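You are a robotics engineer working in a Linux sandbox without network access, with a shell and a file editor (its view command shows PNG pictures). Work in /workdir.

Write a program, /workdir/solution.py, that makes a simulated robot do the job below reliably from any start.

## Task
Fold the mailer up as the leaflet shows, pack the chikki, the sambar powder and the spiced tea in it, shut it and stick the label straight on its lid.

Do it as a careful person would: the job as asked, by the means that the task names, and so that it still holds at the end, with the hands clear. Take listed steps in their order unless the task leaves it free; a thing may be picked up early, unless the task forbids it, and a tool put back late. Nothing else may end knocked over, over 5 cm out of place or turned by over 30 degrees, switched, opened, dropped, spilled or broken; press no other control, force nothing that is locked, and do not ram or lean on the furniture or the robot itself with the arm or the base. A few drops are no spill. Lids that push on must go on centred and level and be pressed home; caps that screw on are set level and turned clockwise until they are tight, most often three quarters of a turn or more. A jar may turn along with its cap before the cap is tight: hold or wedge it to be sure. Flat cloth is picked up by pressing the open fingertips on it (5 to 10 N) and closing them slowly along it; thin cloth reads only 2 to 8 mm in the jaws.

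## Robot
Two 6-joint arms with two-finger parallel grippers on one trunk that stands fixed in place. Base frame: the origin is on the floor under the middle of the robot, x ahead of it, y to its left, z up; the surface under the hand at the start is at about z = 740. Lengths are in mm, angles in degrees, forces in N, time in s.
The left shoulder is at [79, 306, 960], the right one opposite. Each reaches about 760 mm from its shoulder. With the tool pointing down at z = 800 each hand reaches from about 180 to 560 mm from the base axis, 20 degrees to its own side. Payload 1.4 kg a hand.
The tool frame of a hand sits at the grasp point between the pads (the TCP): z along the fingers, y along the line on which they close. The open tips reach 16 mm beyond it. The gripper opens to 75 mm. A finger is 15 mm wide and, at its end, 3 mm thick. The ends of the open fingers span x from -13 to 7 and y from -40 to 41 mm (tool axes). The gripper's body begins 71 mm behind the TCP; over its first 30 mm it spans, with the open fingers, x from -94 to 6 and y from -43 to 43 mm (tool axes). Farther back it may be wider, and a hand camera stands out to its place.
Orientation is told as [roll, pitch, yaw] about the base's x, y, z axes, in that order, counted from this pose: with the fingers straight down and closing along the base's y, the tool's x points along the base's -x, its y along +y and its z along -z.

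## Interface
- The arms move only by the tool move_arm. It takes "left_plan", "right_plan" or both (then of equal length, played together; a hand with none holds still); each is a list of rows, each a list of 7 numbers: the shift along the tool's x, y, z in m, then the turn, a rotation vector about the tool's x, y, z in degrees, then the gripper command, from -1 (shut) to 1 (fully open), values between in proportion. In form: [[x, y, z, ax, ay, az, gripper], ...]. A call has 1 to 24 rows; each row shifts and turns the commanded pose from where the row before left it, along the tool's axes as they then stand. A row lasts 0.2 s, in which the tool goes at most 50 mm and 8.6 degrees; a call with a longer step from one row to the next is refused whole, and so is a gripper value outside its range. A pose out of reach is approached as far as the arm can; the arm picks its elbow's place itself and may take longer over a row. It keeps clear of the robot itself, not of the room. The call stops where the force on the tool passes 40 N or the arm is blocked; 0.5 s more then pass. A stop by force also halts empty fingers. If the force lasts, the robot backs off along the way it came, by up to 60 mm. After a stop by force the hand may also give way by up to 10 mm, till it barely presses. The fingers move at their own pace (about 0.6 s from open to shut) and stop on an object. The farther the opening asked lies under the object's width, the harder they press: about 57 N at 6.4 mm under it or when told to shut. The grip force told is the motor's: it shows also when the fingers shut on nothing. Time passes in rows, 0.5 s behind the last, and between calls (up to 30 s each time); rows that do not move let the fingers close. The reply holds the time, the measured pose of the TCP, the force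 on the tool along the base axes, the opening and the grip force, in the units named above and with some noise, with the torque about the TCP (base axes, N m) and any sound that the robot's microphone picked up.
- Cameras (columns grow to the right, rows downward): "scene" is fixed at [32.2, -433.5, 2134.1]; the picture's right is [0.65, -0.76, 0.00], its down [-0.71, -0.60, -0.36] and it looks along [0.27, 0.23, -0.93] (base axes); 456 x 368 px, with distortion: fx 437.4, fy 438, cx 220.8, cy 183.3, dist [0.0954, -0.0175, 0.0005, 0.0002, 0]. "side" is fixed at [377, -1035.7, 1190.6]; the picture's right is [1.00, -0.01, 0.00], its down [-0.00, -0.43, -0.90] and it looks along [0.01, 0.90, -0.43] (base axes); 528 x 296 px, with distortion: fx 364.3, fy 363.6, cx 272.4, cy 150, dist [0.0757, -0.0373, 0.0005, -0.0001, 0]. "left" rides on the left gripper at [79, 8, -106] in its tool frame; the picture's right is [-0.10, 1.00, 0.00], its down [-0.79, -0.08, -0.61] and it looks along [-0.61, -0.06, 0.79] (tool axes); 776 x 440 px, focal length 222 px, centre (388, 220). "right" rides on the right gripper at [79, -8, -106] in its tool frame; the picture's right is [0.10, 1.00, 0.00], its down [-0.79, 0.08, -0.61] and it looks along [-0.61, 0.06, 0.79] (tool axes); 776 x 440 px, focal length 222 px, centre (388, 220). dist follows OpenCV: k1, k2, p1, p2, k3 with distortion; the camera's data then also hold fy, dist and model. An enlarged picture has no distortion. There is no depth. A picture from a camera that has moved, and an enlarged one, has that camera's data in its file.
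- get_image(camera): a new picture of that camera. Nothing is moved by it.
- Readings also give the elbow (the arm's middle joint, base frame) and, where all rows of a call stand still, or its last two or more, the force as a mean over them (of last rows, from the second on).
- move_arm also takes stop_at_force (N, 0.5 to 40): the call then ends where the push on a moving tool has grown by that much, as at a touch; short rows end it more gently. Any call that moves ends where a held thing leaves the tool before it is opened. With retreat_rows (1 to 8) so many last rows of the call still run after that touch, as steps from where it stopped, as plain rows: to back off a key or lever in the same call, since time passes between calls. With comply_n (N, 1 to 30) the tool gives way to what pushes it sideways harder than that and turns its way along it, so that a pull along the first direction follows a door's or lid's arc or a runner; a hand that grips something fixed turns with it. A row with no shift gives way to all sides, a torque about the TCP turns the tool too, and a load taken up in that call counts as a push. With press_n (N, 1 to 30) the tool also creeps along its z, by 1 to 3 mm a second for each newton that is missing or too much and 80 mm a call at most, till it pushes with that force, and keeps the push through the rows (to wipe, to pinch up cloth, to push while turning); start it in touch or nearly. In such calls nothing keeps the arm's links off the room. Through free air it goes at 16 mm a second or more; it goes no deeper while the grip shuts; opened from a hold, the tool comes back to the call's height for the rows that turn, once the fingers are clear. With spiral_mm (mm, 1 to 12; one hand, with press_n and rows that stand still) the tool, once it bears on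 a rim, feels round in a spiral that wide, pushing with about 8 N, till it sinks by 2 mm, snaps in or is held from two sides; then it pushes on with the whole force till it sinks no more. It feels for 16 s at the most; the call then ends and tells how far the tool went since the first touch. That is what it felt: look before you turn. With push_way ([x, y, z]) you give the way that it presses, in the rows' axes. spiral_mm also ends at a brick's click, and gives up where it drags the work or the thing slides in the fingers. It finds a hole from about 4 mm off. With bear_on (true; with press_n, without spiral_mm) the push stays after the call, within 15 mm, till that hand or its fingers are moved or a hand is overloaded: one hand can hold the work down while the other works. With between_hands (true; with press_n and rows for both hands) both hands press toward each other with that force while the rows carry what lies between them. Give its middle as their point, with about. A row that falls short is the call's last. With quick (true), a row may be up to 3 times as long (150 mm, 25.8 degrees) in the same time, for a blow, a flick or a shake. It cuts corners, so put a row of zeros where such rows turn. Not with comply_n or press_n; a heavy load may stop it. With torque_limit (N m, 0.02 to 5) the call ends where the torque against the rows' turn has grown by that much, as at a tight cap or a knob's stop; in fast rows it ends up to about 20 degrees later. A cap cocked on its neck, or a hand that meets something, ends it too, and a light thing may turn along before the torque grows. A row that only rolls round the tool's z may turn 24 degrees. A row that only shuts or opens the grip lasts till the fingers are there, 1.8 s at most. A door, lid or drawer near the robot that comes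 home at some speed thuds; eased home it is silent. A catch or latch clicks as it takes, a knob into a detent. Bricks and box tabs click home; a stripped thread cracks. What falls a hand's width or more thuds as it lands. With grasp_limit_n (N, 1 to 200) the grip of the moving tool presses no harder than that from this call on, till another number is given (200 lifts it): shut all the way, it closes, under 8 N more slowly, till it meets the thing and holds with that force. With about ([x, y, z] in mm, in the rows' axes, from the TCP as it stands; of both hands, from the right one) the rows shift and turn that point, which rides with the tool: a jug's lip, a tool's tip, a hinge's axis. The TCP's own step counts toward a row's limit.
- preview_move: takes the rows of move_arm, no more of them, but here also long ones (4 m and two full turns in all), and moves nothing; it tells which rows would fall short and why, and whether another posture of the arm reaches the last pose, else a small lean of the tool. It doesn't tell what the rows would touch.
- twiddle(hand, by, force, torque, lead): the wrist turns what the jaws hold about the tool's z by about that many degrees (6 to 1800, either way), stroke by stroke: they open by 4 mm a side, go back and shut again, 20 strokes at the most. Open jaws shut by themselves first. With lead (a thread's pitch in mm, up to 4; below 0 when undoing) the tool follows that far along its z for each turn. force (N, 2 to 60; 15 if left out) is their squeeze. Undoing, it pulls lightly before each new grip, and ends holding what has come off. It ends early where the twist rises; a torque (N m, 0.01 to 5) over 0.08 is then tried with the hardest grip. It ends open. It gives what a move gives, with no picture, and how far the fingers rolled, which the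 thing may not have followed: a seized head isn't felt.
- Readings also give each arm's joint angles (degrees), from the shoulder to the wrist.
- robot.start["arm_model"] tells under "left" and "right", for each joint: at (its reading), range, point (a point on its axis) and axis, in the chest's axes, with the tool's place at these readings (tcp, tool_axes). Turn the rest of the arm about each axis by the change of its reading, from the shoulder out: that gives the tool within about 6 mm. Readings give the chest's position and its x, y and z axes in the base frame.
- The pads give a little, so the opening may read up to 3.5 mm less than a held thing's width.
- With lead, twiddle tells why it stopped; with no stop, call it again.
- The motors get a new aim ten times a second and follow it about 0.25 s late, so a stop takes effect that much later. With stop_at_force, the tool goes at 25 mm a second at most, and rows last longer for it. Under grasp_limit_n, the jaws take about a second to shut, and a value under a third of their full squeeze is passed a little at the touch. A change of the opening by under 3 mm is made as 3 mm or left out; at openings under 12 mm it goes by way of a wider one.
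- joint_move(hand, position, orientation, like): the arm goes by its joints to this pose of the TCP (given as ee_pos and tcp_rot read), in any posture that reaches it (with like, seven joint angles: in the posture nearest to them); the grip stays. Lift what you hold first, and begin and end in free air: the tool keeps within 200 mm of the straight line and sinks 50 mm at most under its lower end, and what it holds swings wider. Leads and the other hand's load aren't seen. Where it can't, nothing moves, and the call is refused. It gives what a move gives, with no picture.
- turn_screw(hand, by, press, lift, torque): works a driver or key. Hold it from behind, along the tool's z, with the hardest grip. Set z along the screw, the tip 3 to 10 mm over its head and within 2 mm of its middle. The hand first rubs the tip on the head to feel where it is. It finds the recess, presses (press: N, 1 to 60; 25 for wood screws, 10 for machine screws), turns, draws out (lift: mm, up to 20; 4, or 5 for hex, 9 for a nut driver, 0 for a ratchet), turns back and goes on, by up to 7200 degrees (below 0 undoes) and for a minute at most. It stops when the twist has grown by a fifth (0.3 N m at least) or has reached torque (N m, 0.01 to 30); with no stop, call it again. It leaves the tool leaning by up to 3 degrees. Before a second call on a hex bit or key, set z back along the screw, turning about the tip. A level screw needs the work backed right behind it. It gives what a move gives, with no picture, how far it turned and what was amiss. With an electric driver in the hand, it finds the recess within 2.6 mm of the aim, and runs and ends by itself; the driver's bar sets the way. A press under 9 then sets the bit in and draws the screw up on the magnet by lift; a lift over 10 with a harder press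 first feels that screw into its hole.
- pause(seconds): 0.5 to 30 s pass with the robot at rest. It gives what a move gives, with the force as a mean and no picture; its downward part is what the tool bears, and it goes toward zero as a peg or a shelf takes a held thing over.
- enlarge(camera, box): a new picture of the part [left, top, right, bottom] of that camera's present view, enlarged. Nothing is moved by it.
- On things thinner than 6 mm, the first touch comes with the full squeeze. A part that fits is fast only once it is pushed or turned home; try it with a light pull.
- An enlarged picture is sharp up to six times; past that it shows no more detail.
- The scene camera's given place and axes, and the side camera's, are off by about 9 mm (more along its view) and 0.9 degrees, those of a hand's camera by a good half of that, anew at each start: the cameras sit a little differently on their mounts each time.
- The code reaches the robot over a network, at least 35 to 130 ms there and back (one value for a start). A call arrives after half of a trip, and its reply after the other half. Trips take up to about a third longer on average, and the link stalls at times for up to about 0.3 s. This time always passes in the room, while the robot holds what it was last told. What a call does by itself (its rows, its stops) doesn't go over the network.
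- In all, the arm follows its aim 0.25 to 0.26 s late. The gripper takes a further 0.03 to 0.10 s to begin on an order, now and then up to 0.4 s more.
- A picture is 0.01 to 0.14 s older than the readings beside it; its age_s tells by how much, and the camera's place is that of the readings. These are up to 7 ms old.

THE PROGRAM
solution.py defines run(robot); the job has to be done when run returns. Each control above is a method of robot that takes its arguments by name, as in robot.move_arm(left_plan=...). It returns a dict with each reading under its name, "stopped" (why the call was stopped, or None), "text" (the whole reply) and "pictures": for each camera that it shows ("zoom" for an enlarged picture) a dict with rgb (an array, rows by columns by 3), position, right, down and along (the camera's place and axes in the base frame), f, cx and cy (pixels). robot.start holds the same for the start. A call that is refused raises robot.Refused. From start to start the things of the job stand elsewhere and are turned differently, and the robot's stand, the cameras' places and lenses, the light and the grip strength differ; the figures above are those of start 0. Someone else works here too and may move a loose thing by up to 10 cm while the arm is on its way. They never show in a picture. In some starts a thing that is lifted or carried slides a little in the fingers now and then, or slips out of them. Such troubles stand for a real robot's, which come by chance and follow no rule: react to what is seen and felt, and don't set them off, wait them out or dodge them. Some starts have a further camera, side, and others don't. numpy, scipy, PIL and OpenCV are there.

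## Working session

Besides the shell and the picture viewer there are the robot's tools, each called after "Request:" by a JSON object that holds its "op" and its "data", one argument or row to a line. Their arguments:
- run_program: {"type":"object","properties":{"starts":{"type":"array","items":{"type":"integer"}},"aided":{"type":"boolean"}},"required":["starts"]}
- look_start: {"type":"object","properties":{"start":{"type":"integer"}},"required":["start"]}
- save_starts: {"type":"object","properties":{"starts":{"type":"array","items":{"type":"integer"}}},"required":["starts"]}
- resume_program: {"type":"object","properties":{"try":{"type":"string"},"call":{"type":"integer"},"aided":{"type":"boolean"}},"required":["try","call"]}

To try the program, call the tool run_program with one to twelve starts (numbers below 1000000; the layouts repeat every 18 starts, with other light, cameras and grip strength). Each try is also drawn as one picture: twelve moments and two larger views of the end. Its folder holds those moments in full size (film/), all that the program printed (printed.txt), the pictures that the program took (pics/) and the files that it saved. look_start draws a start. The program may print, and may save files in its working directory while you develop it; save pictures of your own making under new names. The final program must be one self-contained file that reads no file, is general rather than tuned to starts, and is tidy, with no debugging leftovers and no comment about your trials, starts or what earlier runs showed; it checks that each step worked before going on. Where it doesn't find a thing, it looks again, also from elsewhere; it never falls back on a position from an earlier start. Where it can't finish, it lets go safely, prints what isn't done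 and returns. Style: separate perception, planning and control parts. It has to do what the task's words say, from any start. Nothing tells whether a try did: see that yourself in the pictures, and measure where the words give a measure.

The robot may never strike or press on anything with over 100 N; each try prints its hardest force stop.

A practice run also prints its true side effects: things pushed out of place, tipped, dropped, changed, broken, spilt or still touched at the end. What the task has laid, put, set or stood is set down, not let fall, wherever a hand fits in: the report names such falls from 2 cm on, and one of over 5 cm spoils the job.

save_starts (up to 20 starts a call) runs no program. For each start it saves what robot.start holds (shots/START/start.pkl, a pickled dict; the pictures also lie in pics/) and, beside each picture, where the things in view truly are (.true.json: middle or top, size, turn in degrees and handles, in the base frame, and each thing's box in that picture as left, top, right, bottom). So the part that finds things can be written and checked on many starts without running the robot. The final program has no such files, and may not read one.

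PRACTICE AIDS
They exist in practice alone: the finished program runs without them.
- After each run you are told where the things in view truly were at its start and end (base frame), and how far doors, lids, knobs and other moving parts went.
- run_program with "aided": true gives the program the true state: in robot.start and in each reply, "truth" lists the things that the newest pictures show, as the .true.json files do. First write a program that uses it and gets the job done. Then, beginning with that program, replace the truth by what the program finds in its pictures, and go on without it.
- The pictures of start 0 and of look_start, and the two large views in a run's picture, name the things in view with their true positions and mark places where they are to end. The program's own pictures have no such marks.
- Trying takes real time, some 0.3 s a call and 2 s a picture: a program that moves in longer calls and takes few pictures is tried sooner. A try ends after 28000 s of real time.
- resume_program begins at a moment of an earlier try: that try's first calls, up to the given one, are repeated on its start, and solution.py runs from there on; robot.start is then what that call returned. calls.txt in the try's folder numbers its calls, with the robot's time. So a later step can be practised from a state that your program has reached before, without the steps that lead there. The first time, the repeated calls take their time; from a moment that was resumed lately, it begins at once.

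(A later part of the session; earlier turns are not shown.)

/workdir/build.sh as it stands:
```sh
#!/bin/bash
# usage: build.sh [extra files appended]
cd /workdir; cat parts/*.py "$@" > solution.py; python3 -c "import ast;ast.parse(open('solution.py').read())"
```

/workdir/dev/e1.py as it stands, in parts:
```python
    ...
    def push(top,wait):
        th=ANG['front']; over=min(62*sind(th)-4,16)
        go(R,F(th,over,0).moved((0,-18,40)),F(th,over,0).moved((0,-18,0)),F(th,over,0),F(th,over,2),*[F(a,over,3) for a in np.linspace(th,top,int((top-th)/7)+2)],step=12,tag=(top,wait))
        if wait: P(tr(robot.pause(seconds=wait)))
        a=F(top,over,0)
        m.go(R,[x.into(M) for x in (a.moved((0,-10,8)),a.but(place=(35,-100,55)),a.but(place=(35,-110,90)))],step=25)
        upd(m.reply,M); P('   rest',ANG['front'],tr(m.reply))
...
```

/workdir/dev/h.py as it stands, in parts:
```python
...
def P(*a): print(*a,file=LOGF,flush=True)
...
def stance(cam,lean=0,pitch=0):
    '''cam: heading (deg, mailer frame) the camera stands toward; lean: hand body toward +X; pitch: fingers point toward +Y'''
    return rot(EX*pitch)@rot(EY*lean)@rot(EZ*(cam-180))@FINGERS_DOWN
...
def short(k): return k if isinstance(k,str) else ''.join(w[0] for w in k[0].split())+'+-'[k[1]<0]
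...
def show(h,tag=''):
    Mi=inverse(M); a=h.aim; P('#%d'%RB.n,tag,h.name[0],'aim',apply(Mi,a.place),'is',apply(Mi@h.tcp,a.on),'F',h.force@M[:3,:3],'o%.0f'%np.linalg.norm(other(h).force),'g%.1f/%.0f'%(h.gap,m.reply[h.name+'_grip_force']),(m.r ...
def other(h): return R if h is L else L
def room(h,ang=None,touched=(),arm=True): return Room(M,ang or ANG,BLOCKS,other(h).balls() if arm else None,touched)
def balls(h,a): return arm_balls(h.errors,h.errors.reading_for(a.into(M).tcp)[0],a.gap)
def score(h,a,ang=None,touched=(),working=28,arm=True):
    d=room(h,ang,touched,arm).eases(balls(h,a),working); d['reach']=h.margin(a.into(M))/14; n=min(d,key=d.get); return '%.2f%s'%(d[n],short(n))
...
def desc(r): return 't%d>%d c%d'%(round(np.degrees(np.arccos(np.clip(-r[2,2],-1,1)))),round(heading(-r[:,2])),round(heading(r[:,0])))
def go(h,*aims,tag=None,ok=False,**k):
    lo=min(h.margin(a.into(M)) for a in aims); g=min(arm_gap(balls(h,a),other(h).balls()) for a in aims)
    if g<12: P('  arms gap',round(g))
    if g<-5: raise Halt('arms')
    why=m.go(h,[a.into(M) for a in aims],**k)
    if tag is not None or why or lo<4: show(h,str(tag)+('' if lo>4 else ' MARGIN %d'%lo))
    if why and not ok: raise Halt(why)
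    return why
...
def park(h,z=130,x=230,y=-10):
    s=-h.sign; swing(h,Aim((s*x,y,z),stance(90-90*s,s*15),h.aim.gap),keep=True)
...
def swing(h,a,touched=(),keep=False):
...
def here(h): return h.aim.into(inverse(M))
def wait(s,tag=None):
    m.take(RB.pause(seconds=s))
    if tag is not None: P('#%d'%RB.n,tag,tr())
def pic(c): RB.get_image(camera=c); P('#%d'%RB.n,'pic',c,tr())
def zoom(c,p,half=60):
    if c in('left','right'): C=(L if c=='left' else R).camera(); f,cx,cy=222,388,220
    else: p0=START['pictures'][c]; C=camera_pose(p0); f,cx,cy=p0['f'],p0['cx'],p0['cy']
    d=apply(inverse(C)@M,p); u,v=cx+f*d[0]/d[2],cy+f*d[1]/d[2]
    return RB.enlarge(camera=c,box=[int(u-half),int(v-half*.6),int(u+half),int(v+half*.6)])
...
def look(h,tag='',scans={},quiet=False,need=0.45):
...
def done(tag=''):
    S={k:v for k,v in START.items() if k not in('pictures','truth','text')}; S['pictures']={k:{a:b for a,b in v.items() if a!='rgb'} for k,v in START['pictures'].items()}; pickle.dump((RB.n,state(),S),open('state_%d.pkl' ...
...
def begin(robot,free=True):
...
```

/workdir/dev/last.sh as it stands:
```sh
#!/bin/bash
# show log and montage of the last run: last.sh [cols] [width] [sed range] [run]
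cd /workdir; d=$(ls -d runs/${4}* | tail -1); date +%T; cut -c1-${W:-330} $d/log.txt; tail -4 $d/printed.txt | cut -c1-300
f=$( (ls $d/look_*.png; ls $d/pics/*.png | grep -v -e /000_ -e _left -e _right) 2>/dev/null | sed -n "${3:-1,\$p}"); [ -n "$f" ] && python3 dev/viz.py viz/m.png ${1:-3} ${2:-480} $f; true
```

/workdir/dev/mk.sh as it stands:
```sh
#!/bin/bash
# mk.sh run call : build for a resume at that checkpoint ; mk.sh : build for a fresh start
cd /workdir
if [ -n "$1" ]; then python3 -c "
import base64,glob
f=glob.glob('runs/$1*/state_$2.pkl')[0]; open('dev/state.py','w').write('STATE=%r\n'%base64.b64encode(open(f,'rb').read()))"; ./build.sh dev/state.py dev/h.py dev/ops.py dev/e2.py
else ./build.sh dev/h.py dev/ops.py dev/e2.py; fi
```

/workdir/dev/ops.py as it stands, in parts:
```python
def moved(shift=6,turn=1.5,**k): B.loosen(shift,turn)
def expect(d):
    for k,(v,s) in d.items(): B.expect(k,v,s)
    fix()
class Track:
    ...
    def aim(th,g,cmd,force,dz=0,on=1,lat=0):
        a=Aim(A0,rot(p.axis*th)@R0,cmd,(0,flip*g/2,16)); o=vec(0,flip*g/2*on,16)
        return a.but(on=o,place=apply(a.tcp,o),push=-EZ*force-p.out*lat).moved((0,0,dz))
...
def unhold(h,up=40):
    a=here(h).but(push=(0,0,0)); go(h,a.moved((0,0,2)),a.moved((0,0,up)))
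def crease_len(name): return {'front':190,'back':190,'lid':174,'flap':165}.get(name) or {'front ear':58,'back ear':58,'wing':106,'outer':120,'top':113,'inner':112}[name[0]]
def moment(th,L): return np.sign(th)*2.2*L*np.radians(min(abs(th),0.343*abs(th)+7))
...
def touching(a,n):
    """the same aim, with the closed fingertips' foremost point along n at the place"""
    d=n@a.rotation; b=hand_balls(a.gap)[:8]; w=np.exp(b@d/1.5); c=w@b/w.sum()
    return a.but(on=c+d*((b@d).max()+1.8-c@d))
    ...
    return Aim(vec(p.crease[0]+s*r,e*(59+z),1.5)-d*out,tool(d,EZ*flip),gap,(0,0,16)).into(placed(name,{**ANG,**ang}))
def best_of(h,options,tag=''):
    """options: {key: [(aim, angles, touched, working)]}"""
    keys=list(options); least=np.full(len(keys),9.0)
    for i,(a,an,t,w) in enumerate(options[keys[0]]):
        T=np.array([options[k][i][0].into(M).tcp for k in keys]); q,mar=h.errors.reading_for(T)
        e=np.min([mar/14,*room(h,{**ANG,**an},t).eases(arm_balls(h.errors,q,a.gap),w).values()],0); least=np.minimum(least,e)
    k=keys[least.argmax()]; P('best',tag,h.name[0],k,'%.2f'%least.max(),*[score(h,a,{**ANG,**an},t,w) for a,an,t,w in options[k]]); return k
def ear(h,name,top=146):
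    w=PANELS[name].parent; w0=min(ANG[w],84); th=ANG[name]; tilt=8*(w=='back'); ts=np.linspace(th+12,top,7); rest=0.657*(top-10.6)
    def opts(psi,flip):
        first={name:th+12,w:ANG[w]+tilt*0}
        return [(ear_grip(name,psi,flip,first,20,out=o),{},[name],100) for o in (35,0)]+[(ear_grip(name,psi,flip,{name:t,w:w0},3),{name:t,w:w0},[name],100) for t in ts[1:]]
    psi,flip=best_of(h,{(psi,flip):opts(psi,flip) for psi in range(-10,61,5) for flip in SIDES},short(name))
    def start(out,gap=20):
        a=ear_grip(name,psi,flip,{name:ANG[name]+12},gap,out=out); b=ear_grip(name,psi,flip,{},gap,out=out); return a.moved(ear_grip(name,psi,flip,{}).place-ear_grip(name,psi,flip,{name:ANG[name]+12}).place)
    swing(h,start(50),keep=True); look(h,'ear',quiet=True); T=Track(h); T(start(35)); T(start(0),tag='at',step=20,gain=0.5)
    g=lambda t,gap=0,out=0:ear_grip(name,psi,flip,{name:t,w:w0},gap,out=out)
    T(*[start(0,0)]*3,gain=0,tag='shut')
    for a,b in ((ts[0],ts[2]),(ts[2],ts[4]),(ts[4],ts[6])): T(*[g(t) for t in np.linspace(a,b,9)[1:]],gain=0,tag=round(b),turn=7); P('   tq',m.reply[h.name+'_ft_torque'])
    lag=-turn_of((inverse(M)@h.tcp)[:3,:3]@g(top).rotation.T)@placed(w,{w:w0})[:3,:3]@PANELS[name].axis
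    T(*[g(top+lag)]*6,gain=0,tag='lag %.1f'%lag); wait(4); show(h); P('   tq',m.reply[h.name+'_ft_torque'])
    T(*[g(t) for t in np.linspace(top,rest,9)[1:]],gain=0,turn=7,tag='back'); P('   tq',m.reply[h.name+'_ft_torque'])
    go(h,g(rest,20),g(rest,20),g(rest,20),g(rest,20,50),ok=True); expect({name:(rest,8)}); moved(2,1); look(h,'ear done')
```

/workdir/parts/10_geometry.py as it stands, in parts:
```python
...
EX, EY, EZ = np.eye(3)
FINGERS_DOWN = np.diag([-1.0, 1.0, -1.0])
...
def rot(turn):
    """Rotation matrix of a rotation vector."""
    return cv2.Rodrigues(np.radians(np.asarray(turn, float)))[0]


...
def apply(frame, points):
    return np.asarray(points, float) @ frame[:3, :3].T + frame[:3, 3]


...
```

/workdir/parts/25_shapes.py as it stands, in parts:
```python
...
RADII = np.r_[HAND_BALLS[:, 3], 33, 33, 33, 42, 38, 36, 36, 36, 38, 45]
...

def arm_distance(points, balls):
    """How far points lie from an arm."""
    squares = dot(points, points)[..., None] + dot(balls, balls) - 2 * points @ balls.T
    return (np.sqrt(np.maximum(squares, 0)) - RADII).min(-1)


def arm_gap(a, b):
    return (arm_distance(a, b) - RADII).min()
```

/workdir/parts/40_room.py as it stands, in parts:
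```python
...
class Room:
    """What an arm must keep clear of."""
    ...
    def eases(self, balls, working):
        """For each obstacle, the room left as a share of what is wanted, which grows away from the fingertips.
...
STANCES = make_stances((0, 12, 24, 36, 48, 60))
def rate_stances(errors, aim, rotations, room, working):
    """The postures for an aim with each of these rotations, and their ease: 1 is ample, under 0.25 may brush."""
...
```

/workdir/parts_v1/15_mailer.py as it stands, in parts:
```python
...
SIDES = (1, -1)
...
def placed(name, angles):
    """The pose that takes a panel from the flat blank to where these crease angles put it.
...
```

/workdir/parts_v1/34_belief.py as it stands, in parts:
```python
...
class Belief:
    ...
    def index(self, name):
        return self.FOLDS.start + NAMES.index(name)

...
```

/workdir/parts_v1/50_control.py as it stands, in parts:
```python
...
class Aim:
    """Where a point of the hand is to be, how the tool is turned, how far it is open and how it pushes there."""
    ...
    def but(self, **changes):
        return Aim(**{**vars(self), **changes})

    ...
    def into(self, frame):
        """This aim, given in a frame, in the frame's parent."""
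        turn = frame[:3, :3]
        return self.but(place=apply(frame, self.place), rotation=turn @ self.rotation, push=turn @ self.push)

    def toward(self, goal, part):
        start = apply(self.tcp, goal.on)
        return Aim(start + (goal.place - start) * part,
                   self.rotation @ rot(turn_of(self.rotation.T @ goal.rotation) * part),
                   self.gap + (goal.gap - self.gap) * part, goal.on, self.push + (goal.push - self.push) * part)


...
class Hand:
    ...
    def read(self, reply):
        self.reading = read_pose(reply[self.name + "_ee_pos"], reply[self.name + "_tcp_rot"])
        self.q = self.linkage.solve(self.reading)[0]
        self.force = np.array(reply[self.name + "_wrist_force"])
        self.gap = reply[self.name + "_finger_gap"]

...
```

```bash
cd /workdir; W=230 dev/last.sh 3 480
```

```text
11:06:15
#145 look hold l q0.70/151/1 d [4.2 4.2 0.6] E[362.3   4.6 738.7 -87.5] front=83 back=73 lid=-21 fe+=-5 i+=13 fe-=-7 w-=10 t-=2 i-=15 T[359, 8, 741] y-87.0 t0 w-=10 front=84 back=74 i-=14 fe-=-6 i+=14
best fe+ r (5, 1) 0.94 1.09reach 1.07reach 2.27front 2.39w+ 2.13w+ 2.11fe+ 1.73front 0.94other arm
#150 at r err [-1.  -0.8  0.1] rot [-0.2  0.   0.1] off [-0.7  1.2  0.9] F [-0.4 -0.3  2.3] g20.3 T[359, 8, 741] y-87.0 t0 front=84 fe+=-6 i-=14 fe-=-6 i+=14
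#151 shut r err [-1.3  4.4  0.5] rot [ 0.7  0.3 -0.3] off [-0.7  1.2  0.9] F [-0.4  0.2 -0.6] g2.1 T[358, 8, 742] y-88.0 t0 fe+=7 i-=14 fe-=-6 i+=14
#152 54 r err [-0.5 -3.3 -0.6] rot [-1.1  0.  -0.2] off [-0.7  1.2  0.9] F [ 0.5 -4.2 -1.1] g2.1 T[358, 8, 742] y-88.0 t0 fe+=54 i-=14 fe-=-6 i+=14
   tq [-0.13, -0.1, -0.11]
#153 100 r err [ 0.9 -3.4 -0.3] rot [-0.9 -0.3 -0.5] off [-0.7  1.2  0.9] F [ 1.8 -2.7 -1. ] g2.1 T[358, 8, 742] y-88.0 t0 front=84 fe+=100 i-=14 fe-=-6
   tq [-0.02, 0.01, -0.06]
#154 146 r err [ 2.1 -1.9  0.5] rot [-0.8 -0.6 -0.5] off [-0.7  1.2  0.9] F [-1.   1.4 -2.5] g2.1 T[358, 8, 742] y-88.0 t0 front=84 fe+=146 i-=14 fe-=-6
   tq [-0.02, -0.02, -0.09]
#155 lag 0.4 r err [ 2.1 -2.1  0.2] rot [-0.9 -0.7 -0.5] off [-0.7  1.2  0.9] F [ 1.  -0.  -0.3] g2.1 T[358, 8, 742] y-88.0 t0 front=84 fe+=146 i-=14 fe-=-6
#156  r aim [ 61.6 -40.2  39.4] is [ 64.4 -43.5  38.6] F [0.2 0.3 0.4] o19 g2.1/59  T[358, 8, 742] y-88.0 t0 front=84 fe+=147 i-=14 fe-=-6
   tq [0.05, 0.02, -0.04]
#157 back r err [ 1.  -2.8 -0.2] rot [-0.6 -0.1 -0.1] off [-0.7  1.2  0.9] F [-2.3  3.4 -1.3] g2.1 T[358, 8, 742] y-88.0 t0 front=84 fe+=90 i-=14 fe-=-6
   tq [-0.05, 0.02, 0.06]
#159 look ear done r q0.74/336/0 d [ 0.1  2.  -0.2] E[361.7   5.3 738.4 -88.3] front=85 back=73 lid=-23 fe+=88 be+=-2 i+=12 fe-=-7 w-=10 i-=15 T[358, 8, 741] y-88.0 t0 front=84 fe+=86 i-=14 fe-=-6
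best be+ r (30, 1) -0.43 0.49w+ -0.43w+ 0.04w+ 0.62w+ 1.03w+ 1.04lid 0.64lid -0.35other arm
#163 at r err [-2.1 -0.2 -2.5] rot [-0.4 -0.   0.1] off [-0.5  0.5  1. ] F [0.6 0.9 1.3] g19.9 T[358, 8, 741] y-88.0 t0 i-=14 fe-=-6 i+=14 w+=-2
#164 shut r err [-1.3 -6.5 -0.5] rot [-1.8  0.3 -0.1] off [-0.5  0.5  1. ] F [ 0.2 -1.4  0.3] g2.1 T[358, 7, 742] y-88.0 t0 i-=14 fe-=-6 i+=14 be+=11
#165 55 r err [-0.1 -1.2 -1.7] rot [-0.1  0.   0.5] off [-0.5  0.5  1. ] F [-0.9 -0.6 -1.1] g2.1 T[358, 7, 742] y-88.0 t0 fe+=86 i-=14 fe-=-6 i+=14 be+=54
   tq [-0.01, 0.03, 0.11]
#166 101 r err [-0.1 -1.  -0.2] rot [ 0.  -0.3  0.7] off [-0.5  0.5  1. ] F [ 0.3 -0.4 -2.5] g2.1 T[358, 7, 742] y-88.0 t1 fe+=86 back=72 i-=14 fe-=-6 be+=99
   tq [-0.08, 0.01, 0.18]
  arms gap -5
#167 146 r err [ 0.3 -1.7 -1.6] rot [ 0.  -0.2  0.9] off [-0.5  0.5  1. ] F [ 6.6 -7.  -0.5] g2.1 T[358, 7, 742] y-88.0 t0 fe+=86 back=72 i-=14 fe-=-6 be+=145
   tq [-0.03, 0.05, 0.13]
  arms gap -6
HALT arms
```

```bash
cd /workdir; python3 - <<'EOF'
p='parts/25_shapes.py'; s=open(p).read()
a=s.index('def arm_distance(')
s=s[:a]+'''def arm_distance(points, balls):
    """How far points lie from an arm in one posture or several; the slim ends of its fingers are left out."""
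    centres, flat = balls[..., STOUT, :].reshape(-1, 3), points.reshape(-1, 3)
    least = np.full(len(flat), np.inf, np.float32)
    x, y, z = np.float32(flat.T)
    for (a, b, c), radius in zip(np.float32(centres), itertools.cycle(np.float32(RADII[STOUT]))):
        np.minimum(least, np.sqrt((x - a) ** 2 + (y - b) ** 2 + (z - c) ** 2) - radius, out=least)
    return least.reshape(points.shape[:-1])


def arm_gap(a, b):
    return (arm_distance(a, b) - RADII).min()
'''
s=s.replace("38, 45]\n","38, 45]\nSTOUT = RADII > 4\n",1)
open(p,'w').write(s)
p='dev/ops.py'; s=open(p).read()
s=s.replace("def best_of(h,options,tag=''):","def best_of(h,options,tag='',arm=True):").replace("room(h,{**ANG,**an},t).eases(arm_balls","room(h,{**ANG,**an},t,arm).eases(arm_balls").replace("*[score(h,a,{**ANG,**an},t,w) for a,an,t,w in options[k]]","*[score(h,a,{**ANG,**an},t,w,arm) for a,an,t,w in options[k]]")
s=s.replace('''    psi,flip=best_of(h,{(psi,flip):opts(psi,flip) for psi in range(-10,61,5) for flip in SIDES},short(name))
''','''    psi,flip=best_of(h,{(psi,flip):opts(psi,flip) for psi in range(-10,61,5) for flip in SIDES},short(name),False)
    s=-h.sign; steady(other(h),[(-s*140,y) for y in (-40,0,40)],[x[0] for x in opts(psi,flip)[::2]+opts(psi,flip)[-1:]])
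''')
s+='''def steady(h,spots,sweep,N=17,angles=({},)):
    """press the blank down with hand h, clear of the other hand's aims"""
    o=other(h); swept=np.array([balls(o,a) for a in sweep]); touched=['table','base',('outer',1),('outer',-1)]
    if h.aim.push.any():
        if arm_gap(h.balls(),swept)>18 and min(abs(here(h).place[0]-x) for x,y in spots)<20: return
        unhold(h)
    best=None; rots=M[:3,:3]@STANCES[STANCES[:,2,2]<-0.6]
    for x,y in spots:
        a=Aim((x,y,7),FINGERS_DOWN,0,(0,0,14)).into(M); e=9
        for i,an in enumerate(angles):
            q,ee=rate_stances(h.errors,a,rots,Room(M,{**ANG,**an},BLOCKS,swept if i==0 else None,touched),12); e=np.minimum(e,ee)
        v=np.minimum(e,1.5)-0.5*(1+rots[:,2,2])-0.1*(q[:,5]/100)**2
        if best is None or v.max()>best[0]: best=v.max(),(x,y),M[:3,:3].T@rots[v.argmax()]
    a=touching(Aim((*best[1],3),best[2],0),-EZ); P('steady',h.name[0],'%.2f'%best[0],best[1],desc(a.rotation))
    swing(h,a.moved(-a.rotation[:,2]*35)); go(h,a.moved((0,0,8))); go(h,a.moved((0,0,0)),a.but(push=(0,0,-N)),step=4)
'''
s=s.replace("go(h,a.moved((0,0,2)),a.moved((0,0,up)))","go(h,a.moved((0,0,2)),a.moved(EZ*2-a.rotation[:,2]*up))")
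open(p,'w').write(s)
EOF
cat > dev/e2.py <<'EOF'
def main(robot):
    begin(robot)
    park(R); moved(2,1); look(R)
    ear(R,('front ear',1)); ear(R,('back ear',1)); unhold(L); pic('side'); done('right ears')
    ear(L,('front ear',-1)); ear(L,('back ear',-1)); unhold(R); park(L); pic('side'); done('ears')
EOF
dev/mk.sh 045 138
```

```text
(no output)
```

Request:
{"op": "resume_program", "data": {
  "try": "045_start10",
  "call": 138,
  "aided": true
}}

```text
start 10: the program ran to its end; ended at 380 s after 69 calls; force stops 0; side effects: none; picture: runs/048_start10/film.png
truly, at the start (base frame, mm): mailer middle [391.0, -20.0, 741.0], turned -73.0 degrees; chikki middle [373.0, -516.0, 749.0], turned -139.0 degrees; mailer inside top [395.0, -19.0, 743.0], turned -73.0 degrees; sambar powder middle [370.0, 331.0, 751.0], turned 179.0 degrees; spiced tea middle [294.0, -304.0, 751.0], turned -154.0 degrees; label middle [545.0, -311.0, 815.0], turned -74.0 degrees; mailer right front ear middle [341.0, -162.0, 741.0], turned to -0.0 degrees (shut 90.0, open 0.0); mailer right wall top middle [439.0, -178.0, 741.0], turned to 0.0 degrees (shut 90.0, open 0.0); mailer right inner wall middle [449.0, -210.0, 741.0], turned to 0.0 degrees (shut 90.0, open 0.0); mailer right outer wall middle [429.0, -144.0, 741.0], turned to -0.0 degrees (shut 90.0, open 0.0); mailer left inner wall middle [333.0, 170.0, 741.0], turned to 0.0 degrees (shut 90.0, open 0.0); mailer front wall middle [304.0, -46.0, 741.0], turned to 0.0 degrees (shut 90.0, open 0.0); mailer left wall top middle [343.0, 138.0, 741.0], turned to 0.0 degrees (shut 90.0, open 0.0); mailer right back ear middle [511.0, -110.0, 741.0], turned to 0.0 degrees (shut 90.0, open 0.0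); label feeder middle [581.0, -300.0, 777.0], turned -74.0 degrees; mailer left outer wall middle [353.0, 104.0, 741.0], turned to -0.0 degrees (shut 90.0, open 0.0)
truly, at the end (base frame, mm): mailer middle [355.0, 8.0, 742.0], turned -87.0 degrees; chikki middle [373.0, -516.0, 749.0], turned -139.0 degrees; mailer inside top [359.0, 8.0, 743.0], turned -87.0 degrees; sambar powder middle [370.0, 331.0, 751.0], turned 179.0 degrees; spiced tea middle [294.0, -304.0, 751.0], turned -154.0 degrees; label middle [545.0, -311.0, 815.0], turned -74.0 degrees; mailer right front ear middle [324.0, -90.0, 774.0], turned to 85.8 degrees (shut 90.0, open 0.0); mailer right wall top middle [364.0, -156.0, 742.0], turned to 0.8 degrees (shut 90.0, open 0.0); mailer right outer wall middle [362.0, -122.0, 741.0], turned to -0.0 degrees (shut 90.0, open 0.0); mailer right inner wall middle [365.0, -190.0, 750.0], turned to 14.0 degrees (shut 90.0, open 0.0); mailer right back ear middle [404.0, -86.0, 778.0], turned to 85.5 degrees (shut 90.0, open 0.0); mailer left inner wall middle [345.0, 206.0, 750.0], turned to 14.2 degrees (shut 90.0, open 0.0); mailer front wall middle [293.0, 5.0, 773.0], turned to 84.2 degrees (shut 90.0, open 0.0); mailer left wall top middle [347.0, 173.0, 742.0], turned to 0.7 degrees (shut 90.0, open 0.0); mailer right lid wing middle [481.0, -96.0, 842.0], turned to 0.2 degrees (shut 90.0, open 0.0); mailer left outer wall middle [349.0, 138.0, 742.0], turned to 0.0 degrees (shut 90.0, open 0.0)
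truly, parts that move: mailer right front ear turns from 90 (shut) to 0 (open) degrees: -0 at the start, -6.1 to 146.4 on the way, 85.8 at the end; mailer right wall top turns from 90 (shut) to 0 (open) degrees: 0 at the start, -0.8 to 0.8 on the way, 0.8 at the end; mailer right inner wall turns from 90 (shut) to 0 (open) degrees: 0 at the start, 0 to 14 on the way, 14 at the end; mailer right outer wall turns from 90 (shut) to 0 (open) degrees: -0 at the start, -0.1 to 0.4 on the way, -0 at the end; mailer left inner wall turns from 90 (shut) to 0 (open) degrees: 0 at the start, 0 to 14.2 on the way, 14.2 at the end; mailer front wall turns from 90 (shut) to 0 (open) degrees: 0 at the start, 0 to 84.9 on the way, 84.2 at the end; mailer left wall top turns from 90 (shut) to 0 (open) degrees: 0 at the start, 0 to 0.7 on the way, 0.7 at the end; mailer right back ear turns from 90 (shut) to 0 (open) degrees: 0 at the start, -0.9 to 146 on the way, 85.5 at the end
```

```bash
cd /workdir; W=200 dev/last.sh 3 480 | grep -v tq
```

```text
11:12:44
#142 look  r q0.77/179/0 d [-0.5  0.5  0.7] E[364.5   2.6 738.7 -87.7] front=83 back=74 lid=-22 fe+=-6 i+=13 fe-=-7 w-=8 i-=14 T[359, 8, 741] y-87.0 t0 w-=10 fe+=-6 i-=14 lid=-23 i+=14
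best fe+ r (10, 1) 1.09 1.26reach 1.18reach 2.21front 1.93w+ 1.54w+ 1.55w+ 1.69front 1.09front
steady l 1.43 (-140, 0) t12>-150 c-45
#151 at r err [ 0.3 -2.9  0.5] rot [-0.1 -0.  -0.1] off [-0.   1.   0.9] F [0.6 0.9 0.6] g20.3 T[359, 8, 741] y-87.0 t0 fe+=-6 i-=14 fe-=-6 i+=14
#152 shut r err [0.3 4.5 1.2] rot [ 0.5 -0.5 -0.2] off [-0.   1.   0.9] F [ 1.5 -1.6  1. ] g2.1 T[358, 8, 742] y-88.0 t0 fe+=6 i-=14 fe-=-6 i+=14
#153 52 r err [-0.7 -2.8 -0.4] rot [-0.8 -0.1 -0.4] off [-0.   1.   0.9] F [-0.1  0.8  0.1] g2.1 T[358, 8, 742] y-88.0 t0 fe+=52 i-=14 fe-=-6 i+=14
#154 99 r err [-0.8 -2.5  0.4] rot [-1.1 -0.2 -0.5] off [-0.   1.   0.9] F [ 0.6 -3.2 -1. ] g2.1 T[358, 7, 742] y-88.0 t0 front=85 fe+=99 i-=14 fe-=-6
#155 146 r err [-1.3 -2.   1.3] rot [-0.2  0.2 -0.9] off [-0.   1.   0.9] F [-4.1  1.8  0.5] g2.1 T[358, 7, 741] y-88.0 t0 front=84 fe+=146 back=73 i-=14 fe-=-6
#156 lag 0.9 r err [-1.1 -2.3  1.3] rot [-0.2  0.1 -0.9] off [-0.   1.   0.9] F [-1.6  1.  -0.1] g2.1 T[358, 7, 741] y-88.0 t0 front=84 fe+=146 back=73 i-=14 fe-=-6
#157  r aim [ 62.1 -40.2  40.5] is [ 61.  -43.6  40.9] F [-1.7  0.8  0.2] o19 g2.1/59  T[358, 7, 741] y-88.0 t0 front=84 fe+=146 back=73 i-=14 fe-=-6
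#158 back r err [-1.  -1.9  0.7] rot [-0.6 -0.1  0.2] off [-0.   1.   0.9] F [-1.2  2.  -1.7] g2.1 T[358, 7, 742] y-88.0 t0 front=85 fe+=90 i-=14 fe-=-6
#160 look ear done r q0.79/278/0 d [ 0.7  4.  -0.1] E[361.5   3.3 738.5 -88.6] front=86 back=74 lid=-25 fe+=88 be+=-3 i+=13 fe-=-7 w-=9 i-=14 T[358, 7, 741] y-88.0 t0 front=84 fe+=86 i-=14 fe-=-6
best be+ r (55, 1) 0.25 1.87w+ 0.33w+ 1.40t+ 2.50fe+ 1.70fe+ 1.26front 0.63front 0.25front
#164 at r err [ 0.7 -0.1  1.7] rot [-0.   0.2 -0.1] off [0.9 1.1 0.7] F [ 0.4 -2.6  1.3] g19.9 T[358, 7, 741] y-88.0 t0 i-=14 fe-=-6 i+=14
#165 shut r err [-0.5 -6.   3.6] rot [-1.9  1.  -0.3] off [0.9 1.1 0.7] F [ 1.2 -2.3  1.8] g2.1 T[358, 7, 741] y-88.0 t0 i-=14 fe-=-6 i+=14 be+=10
#166 55 r err [ 0.5 -0.9  2.9] rot [-0.1  0.5  0.1] off [0.9 1.1 0.7] F [1.3 0.9 1.2] g2.1 T[358, 7, 741] y-88.0 t0 fe+=86 i-=14 fe-=-6 i+=14 be+=54
#167 100 r err [-0.1 -0.8  3. ] rot [0.1 0.2 0.7] off [0.9 1.1 0.7] F [ 3.5 -1.4  1.9] g2.1 T[358, 7, 741] y-88.0 t0 fe+=86 back=73 i-=14 fe-=-6 be+=99
#168 146 r err [0.3 0.8 3.7] rot [-0.3 -0.3  1.3] off [0.9 1.1 0.7] F [ 3.8 -4.5  1.5] g2.1 T[358, 7, 741] y-88.0 t0 fe+=86 back=73 i-=14 fe-=-6 lid=-26 be+=144
#169 None MARGIN 2 r aim [62.9 49.3 40.8] is [62.  49.2 43.8] F [ 1.1 -1.5  0.8] o19 g2.1/59  T[358, 7, 741] y-88.0 t0 fe+=86 back=73 i-=14 fe-=-6 lid=-26 be+=146
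#169 lag 1.2 r err [-0.   1.   3.7] rot [-0.1 -0.4  1. ] off [0.9 1.1 0.7] F [ 1.1 -1.5  0.8] g2.1 T[358, 7, 741] y-88.0 t0 fe+=86 back=73 i-=14 fe-=-6 lid=-26 be+=146
#170  r aim [62.9 49.3 40.8] is [62.  49.2 43.7] F [ 0.2 -1.7  0.5] o19 g2.1/59  T[358, 7, 741] y-88.0 t0 fe+=86 back=73 i-=14 fe-=-6 lid=-26 be+=146
#171 back r err [1.3 0.2 3.4] rot [ 0.1 -0.  -0.4] off [0.9 1.1 0.7] F [-1.  -0.9  1.1] g2.1 T[358, 7, 741] y-88.0 t0 fe+=86 i-=14 fe-=-6 be+=89
#173 look ear done r q0.71/312/0 d [ 0.5  0.7 -0.3] E[360.5   4.1 738.5 -88.6] front=86 back=73 lid=-26 fe+=87 be+=89 t+=2 i+=12 fe-=-7 w-=10 i-=15 T[358, 7, 741] y-88.0 t0 front=84 fe+=86 i-=14 fe-=-
#175 pic side T[358, 7, 742] y-88.0 t0 front=84 fe+=86 i-=14 fe-=-6 be+=86
== #175 right ears E[360.5   4.1 738.5 -88.6] front=86 back=73 lid=-26 fe+=87 be+=89 t+=2 i+=12 fe-=-7 w-=10 i-=15
best fe- l (15, -1) 0.65 0.79reach 0.65reach 2.17front 1.43w- 1.08w- 0.99w- 1.38lid 1.20front
steady r 1.48 (140, -40) t12>-30 c-105
#182 at l err [-1.1 -1.  -0.2] rot [-0.3  0.2 -0.2] off [1.1 0.  1.7] F [-0.1 -1.9 -0.8] g20.3 T[358, 7, 742] y-88.0 t0 fe+=86 i-=14 fe-=-6 i+=14 be+=86
#183 shut l err [0.4 2.  0.5] rot [0.1 0.1 0.4] off [1.1 0.  1.7] F [-0.6 -1.   1.1] g2.1 T[355, 8, 742] y-87.0 t0 fe+=86 i-=14 fe-=6 i+=14 be+=86
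#184 52 l err [ 0.4 -3.6  0.6] rot [-1.1  0.5  0.4] off [1.1 0.  1.7] F [-1.6 -2.2 -1.6] g2.1 T[356, 8, 742] y-87.0 t0 fe+=86 i-=14 fe-=52 i+=14 be+=86
#185 99 l err [ 0.3 -2.6  1.6] rot [-0.7  0.7  0.4] off [1.1 0.  1.7] F [-2.7 -3.3 -1.1] g2.1 T[356, 8, 742] y-87.0 t1 front=85 fe+=86 fe-=99 i+=14 be+=86
#186 146 l err [ 0.2 -1.7  0.9] rot [-0.   0.2  0.7] off [1.1 0.  1.7] F [-0.7 -3.2 -0.9] g2.1 T[356, 8, 742] y-87.0 t0 front=84 fe+=86 back=72 fe-=146 i+=14 be+=86
#187 lag 0.7 l err [ 1.1 -2.1  1. ] rot [-0.1  0.2  0.8] off [1.1 0.  1.7] F [ 0.6 -0.3 -1. ] g2.1 T[356, 8, 742] y-87.0 t0 front=84 fe+=86 back=72 fe-=147 i+=14 be+=86
#188  l aim [-61.1 -41.1  39.6] is [-61.  -43.2  38.9] F [-0.1 -0.6 -0.4] o18 g2.1/59  T[356, 8, 742] y-87.0 t0 front=84 fe+=86 back=72 fe-=147 i+=14 be+=86
#189 back l err [-0.4 -1.8  0.3] rot [-0.3  0.1  0. ] off [1.1 0.  1.7] F [ 1.5  1.6 -0.5] g2.1 T[356, 8, 742] y-87.0 t0 front=84 fe+=86 fe-=90 i+=14 be+=86
#191 look ear done l q0.71/293/0 d [ 1.   4.1 -1.2] E[359.3   5.3 738.2 -87.6] front=83 back=72 lid=-26 fe+=87 be+=84 t+=2 i+=12 fe-=86 be-=-2 w-=9 i-=15 T[356, 8, 742] y-87.0 t0 w-=10 fe+=86 fe-=86 i
best be- l (55, -1) 0.08 1.23t+ 0.08w- 1.35w- 2.21w- 1.82fe- 1.49fe- 0.59front 0.09reach
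#195 at l err [1.8 1.1 0.9] rot [-0.2 -0.3 -0.2] off [-0.7  1.7  1.1] F [0.1 0.2 2.4] g19.9 T[356, 8, 742] y-87.0 t0 w-=10 fe+=86 i-=14 i+=14 be+=86
#196 shut l err [ 1.8 -3.9  2.5] rot [-1.4 -0.9 -0.1] off [-0.7  1.7  1.1] F [-1.   0.   2.4] g2.1 T[356, 8, 742] y-87.0 t0 w-=10 be-=10 fe+=86 i-=14 i+=14 be+=86
#197 55 l err [1.3 2.5 2.4] rot [ 0.7 -0.4 -0.4] off [-0.7  1.7  1.1] F [ 1.3  4.2 -2.4] g2.1 T[356, 8, 742] y-87.0 t0 w-=10 be-=54 fe+=86 i-=14 fe-=86 i+=14
#198 101 l err [-0.7  3.2  2.1] rot [ 0.3  0.  -0.4] off [-0.7  1.7  1.1] F [-2.8 -1.3  0.1] g2.1 T[356, 8, 742] y-87.0 t0 be-=100 fe+=86 back=71 fe-=86 i+=14 be+=86
#199 None MARGIN 0 l aim [-63.1  50.3  41.6] is [-66.1  51.   43.3] F [-5.3 -4.5 -0.2] o17 g2.1/59  T[355, 8, 742] y-87.0 t0 be-=145 fe+=86 back=71 fe-=86 lid=-27 i+=14 be+=86
#199 146 l err [-3.6  2.4  2.7] rot [-0.1  0.8 -1.1] off [-0.7  1.7  1.1] F [-5.3 -4.5 -0.2] g2.1 T[355, 8, 742] y-87.0 t0 be-=145 fe+=86 back=71 fe-=86 lid=-27 i+=14 be+=86
#200 None MARGIN 0 l aim [-62.9  50.7  41.5] is [-65.5  51.8  43.3] F [ 1.2 -0.3  1.2] o18 g2.1/59  T[355, 8, 742] y-87.0 t0 be-=146 fe+=86 back=71 fe-=86 lid=-27 i+=14 be+=86
#200 lag 0.8 l err [-3.3  2.7  2.9] rot [-0.2  0.8 -1. ] off [-0.7  1.7  1.1] F [ 1.2 -0.3  1.2] g2.1 T[355, 8, 742] y-87.0 t0 be-=146 fe+=86 back=71 fe-=86 lid=-27 i+=14 be+=86
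#201  l aim [-62.9  50.7  41.5] is [-65.5  51.8  43.3] F [-0.1 -1.2  1.1] o18 g2.1/59  T[355, 8, 742] y-87.0 t0 be-=146 fe+=86 back=71 fe-=86 lid=-27 i+=14 be+=86
#202 back l err [-0.5  3.3  2.2] rot [0.9 0.1 0.5] off [-0.7  1.7  1.1] F [2.  1.6 0. ] g2.1 T[355, 8, 742] y-87.0 t0 w-=10 be-=89 fe+=86 fe-=86 i+=14 be+=86
#204 look ear done l q0.71/316/0 d [ 0.8 -0.7 -1.3] E[359.3   5.1 738.4 -87.3] front=84 back=72 lid=-28 fe+=85 be+=83 t+=3 i+=12 fe-=86 be-=88 w-=9 i-=14 T[355, 8, 742] y-87.0 t0 front=84 be-=85 fe+=8
#207 pic side T[355, 8, 742] y-87.0 t0 front=84 fe+=86 i-=14 i+=14 be+=86
== #207 ears E[359.3   5.1 738.4 -87.3] front=84 back=72 lid=-28 fe+=85 be+=83 t+=3 i+=12 fe-=86 be-=88 w-=9 i-=14
```

```bash
cd /workdir; cat >> dev/ops.py <<'EOF'
def strip(s,outer,rel,first=0): return {('outer',s):outer,('top',s):(rel-first)/2,('inner',s):(rel+first)/2}
def side_tool(s,lean,pitch,yaw=0): return rot(EZ*yaw)@rot(EY*s*lean)@rot(EX*pitch)@stance(-90)
def raise_side(h,s):
    nm=('inner',s); names=[nm,('outer',s),('top',s),'table']; y=-s   # finger on tool side y*flip is the outer one
    def grip(ang,pitch,gap=0,out=0,y0=0):
        al=sum(ang.values()); Rt=side_tool(s,90-al,pitch)
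        return Aim(apply(placed(nm,ang),(s*(217+out),y0,1.5)),Rt,gap,(0,0,16))
    def scoop(pitch,x,z=1,gap=30,lean=52):
        Rt=side_tool(s,lean,pitch); k=np.sign(Rt[0,1]*s); return Aim((s*x,0,z),Rt,gap,(0,k*(gap/2+3),16))
    way=[strip(s,12,28,14),strip(s,30,24,14),strip(s,60,20,14),strip(s,90,18,14)]
    def opts(pitch): return [(scoop(pitch,245,4),{},names,30),(scoop(pitch,220,4),{},names,30)]+[(grip(a,pitch,3),a,names,30) for a in way]
    pitch=best_of(h,{p:opts(p) for p in range(-20,25,5)},'raise',False)
    steady(other(h),[(-s*x,yy) for x in (10,40) for yy in (-15,15)],[o[0] for o in opts(pitch)[2:]]+[roll_aim(s,a,l,10) for a,l in ((150,25),(270,0))],angles=[{},strip(s,90,90)])
    swing(h,scoop(pitch,255,40),keep=True); look(h,'scoop'); T=Track(h); T(scoop(pitch,245,10)); T(scoop(pitch,242,2),tag='down',gain=0.6)
    T(scoop(pitch,228,1),scoop(pitch,218,2).but(push=(-s*1,0,0)),step=6,gain=0,tag='under')
    a=grip(way[0],pitch); T(*[scoop(pitch,218,2).toward(a,t) for t in (.25,.5,.75,1,1,1)],gain=0,tag='shut')
    for a,b in zip(way,way[1:]):
        T(*[grip({k:a[k]+(b[k]-a[k])*t for k in a},pitch) for t in (.25,.5,.75,1)],gain=0.5,tag=b['outer',s],step=20)
    wait(3); show(h); end=strip(s,52,16,14)
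    T(*[grip({k:b[k]+(end[k]-b[k])*t for k in a},pitch) for t in (.25,.5,.75,1)],gain=0,step=20)
    go(h,*[grip(end,pitch,25)]*3,grip(end,pitch,25,45),ok=True); expect({k:(v,7) for k,v in end.items()}); moved(2,1); look(h,'raised')
def roll_aim(s,alpha,lean,pitch,outer=90,d=42,gap=None,y0=-8,off=0):
    """the inner finger's tip on the inner wall at absolute angle alpha, the outer finger at the outer wall"""
    ang=strip(s,outer,alpha-outer); Fr=placed(('inner',s),ang); tip=apply(Fr,(s*(168.1+d),y0,-off)); Rt=side_tool(s,lean,pitch); k=-np.sign(Rt[0,1]*s)
    if gap is None:
        top=apply(placed(('outer',s),ang),(s*161.2,y0,0)); across=-k*Rt[:,1]
        gap=np.clip(max((top-tip)@across,(s*99.7-tip[0])/across[0])+np.interp(alpha,(170,200),(10,0)),0,70)
    back=np.interp(alpha,(150,210),(3.5,0))
    return Aim(tip,Rt,gap,(0,k*(gap/2+back),16))
def roll_side(h,s):
    nm=('inner',s); names=[nm,('outer',s),('top',s)]; o0=ANG['outer',s]; a0=sum(ANG[k] for k in names)
    path=[(a0,38,o0,60),(110,35,72,60),(135,32,84,60),(160,27,90,60),(180,22,90,None),(200,14,90,None),(220,6,90,None),(240,0,90,None),(255,0,90,None),(270,0,90,None)]
    def opts(pitch): return [(roll_aim(s,a,l,pitch,o,gap=g),strip(s,o,a-o),names+[('front ear',s),('back ear',s)]*(a>200),80) for a,l,o,g in path]
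    pitch=best_of(h,{p:opts(p) for p in range(-10,25,5)},'roll')
    first=lambda off:roll_aim(s,sum(ANG[k] for k in names),38,pitch,ANG['outer',s],gap=60,off=off)
    swing(h,first(25),keep=True); look(h,'roll'); T=Track(h); T(first(12),tag='near')
    for a,l,o,g in path[1:]:
        x=roll_aim(s,a,l,pitch,o,gap=g); ang=strip(s,o,a-o); n=placed(nm,ang)[:3,2]
        x=x.but(push=n*moment((a-o)/2,112)/42*np.interp(a,(180,240),(1,0))-EX*s*np.interp(a,(135,180,220),(0,1.5,0)))
        T(x,gain=0.5 if a<200 else 0,tag=a,step=10); P('  ',[l for l in m.reply['text'].split('\n') if 'click' in l or 'ound' in l])
        if a in(180,240): zoom('side',(s*60,0,40),50)
    T(*[x.but(gap=0,place=apply(x.tcp,(0,0,16)),on=(0,0,16))]*4,gain=0,tag='pinch'); P(m.reply['text'][-400:]); zoom('side',(s*60,0,40),50); wait(2)
    x=here(h); go(h,*[x.but(gap=30)]*4,tag='open'); go(h,x.but(gap=30).moved(-x.rotation[:,2]*75),tag='up'); expect({k:(90,4) for k in names}); moved(2,1); look(h,'rolled')
EOF
cat > dev/e2.py <<'EOF'
def main(robot):
    begin(robot)
    raise_side(R,1); done('raised'); roll_side(R,1); unhold(L); pic('side'); done('right side')
EOF
dev/mk.sh 048 207
```

```text
(no output)
```

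Request:
{"op": "resume_program", "data": {
  "try": "048_start10",
  "call": 207,
  "aided": true
}}

```text
start 10: the program ran to its end; ended at 437 s after 40 calls; force stops 0; side effects: none; picture: runs/049_start10/film.png
truly, at the start (base frame, mm): mailer middle [391.0, -20.0, 741.0], turned -73.0 degrees; chikki middle [373.0, -516.0, 749.0], turned -139.0 degrees; mailer inside top [395.0, -19.0, 743.0], turned -73.0 degrees; sambar powder middle [370.0, 331.0, 751.0], turned 179.0 degrees; spiced tea middle [294.0, -304.0, 751.0], turned -154.0 degrees; label middle [545.0, -311.0, 815.0], turned -74.0 degrees; mailer right front ear middle [341.0, -162.0, 741.0], turned to -0.0 degrees (shut 90.0, open 0.0); mailer right wall top middle [439.0, -178.0, 741.0], turned to 0.0 degrees (shut 90.0, open 0.0); mailer right inner wall middle [449.0, -210.0, 741.0], turned to 0.0 degrees (shut 90.0, open 0.0); mailer right outer wall middle [429.0, -144.0, 741.0], turned to -0.0 degrees (shut 90.0, open 0.0); mailer left inner wall middle [333.0, 170.0, 741.0], turned to 0.0 degrees (shut 90.0, open 0.0); mailer front wall middle [304.0, -46.0, 741.0], turned to 0.0 degrees (shut 90.0, open 0.0); mailer left wall top middle [343.0, 138.0, 741.0], turned to 0.0 degrees (shut 90.0, open 0.0); mailer right back ear middle [511.0, -110.0, 741.0], turned to 0.0 degrees (shut 90.0, open 0.0); label feeder middle [581.0, -300.0, 777.0], turned -74.0 degrees; mailer left outer wall middle [353.0, 104.0, 741.0], turned to -0.0 degrees (shut 90.0, open 0.0)
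truly, at the end (base frame, mm): mailer middle [356.0, 5.0, 741.0], turned -87.0 degrees; chikki middle [373.0, -516.0, 749.0], turned -139.0 degrees; mailer inside top [360.0, 6.0, 743.0], turned -87.0 degrees; sambar powder middle [370.0, 331.0, 751.0], turned 179.0 degrees; spiced tea middle [294.0, -304.0, 751.0], turned -154.0 degrees; label middle [545.0, -311.0, 815.0], turned -74.0 degrees; mailer left front ear middle [314.0, 100.0, 775.0], turned to 86.0 degrees (shut 90.0, open 0.0); mailer right inner wall middle [363.0, -109.0, 817.0], turned to 66.6 degrees (shut 90.0, open 0.0); mailer right wall top middle [364.0, -133.0, 794.0], turned to 23.2 degrees (shut 90.0, open 0.0); mailer left back ear middle [393.0, 105.0, 778.0], turned to 85.4 degrees (shut 90.0, open 0.0); mailer front wall middle [294.0, 2.0, 773.0], turned to 83.2 degrees (shut 90.0, open 0.0); mailer right front ear middle [325.0, -93.0, 775.0], turned to 85.9 degrees (shut 90.0, open 0.0); mailer left outer wall middle [349.0, 135.0, 742.0], turned to 0.4 degrees (shut 90.0, open 0.0); mailer right outer wall middle [363.0, -112.0, 766.0], turned to 51.6 degrees (shut 90.0, open 0.0); mailer right back ear middle [404.0, -89.0, 778.0], turned to 85.5 degrees (shut 90.0, open 0.0); mailer back wall middle [424.0, 9.0, 772.0], turned to 73.7 degrees (shut 90.0, open 0.0)
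truly, parts that move: mailer right front ear turns from 90 (shut) to 0 (open) degrees: -0 at the start, -6.1 to 146.4 on the way, 85.9 at the end; mailer right wall top turns from 90 (shut) to 0 (open) degrees: 0 at the start, -1.2 to 49 on the way, 23.2 at the end; mailer right inner wall turns from 90 (shut) to 0 (open) degrees: 0 at the start, 0 to 114.3 on the way, 66.6 at the end; mailer right outer wall turns from 90 (shut) to 0 (open) degrees: -0 at the start, -0.1 to 92.1 on the way, 51.6 at the end; mailer left inner wall turns from 90 (shut) to 0 (open) degrees: 0 at the start, 0 to 14.2 on the way, 14.2 at the end; mailer front wall turns from 90 (shut) to 0 (open) degrees: 0 at the start, 0 to 84.9 on the way, 83.2 at the end; mailer left wall top turns from 90 (shut) to 0 (open) degrees: 0 at the start, 0 to 0.7 on the way, 0.7 at the end; mailer right back ear turns from 90 (shut) to 0 (open) degrees: 0 at the start, -0.9 to 146 on the way, 85.5 at the end
```

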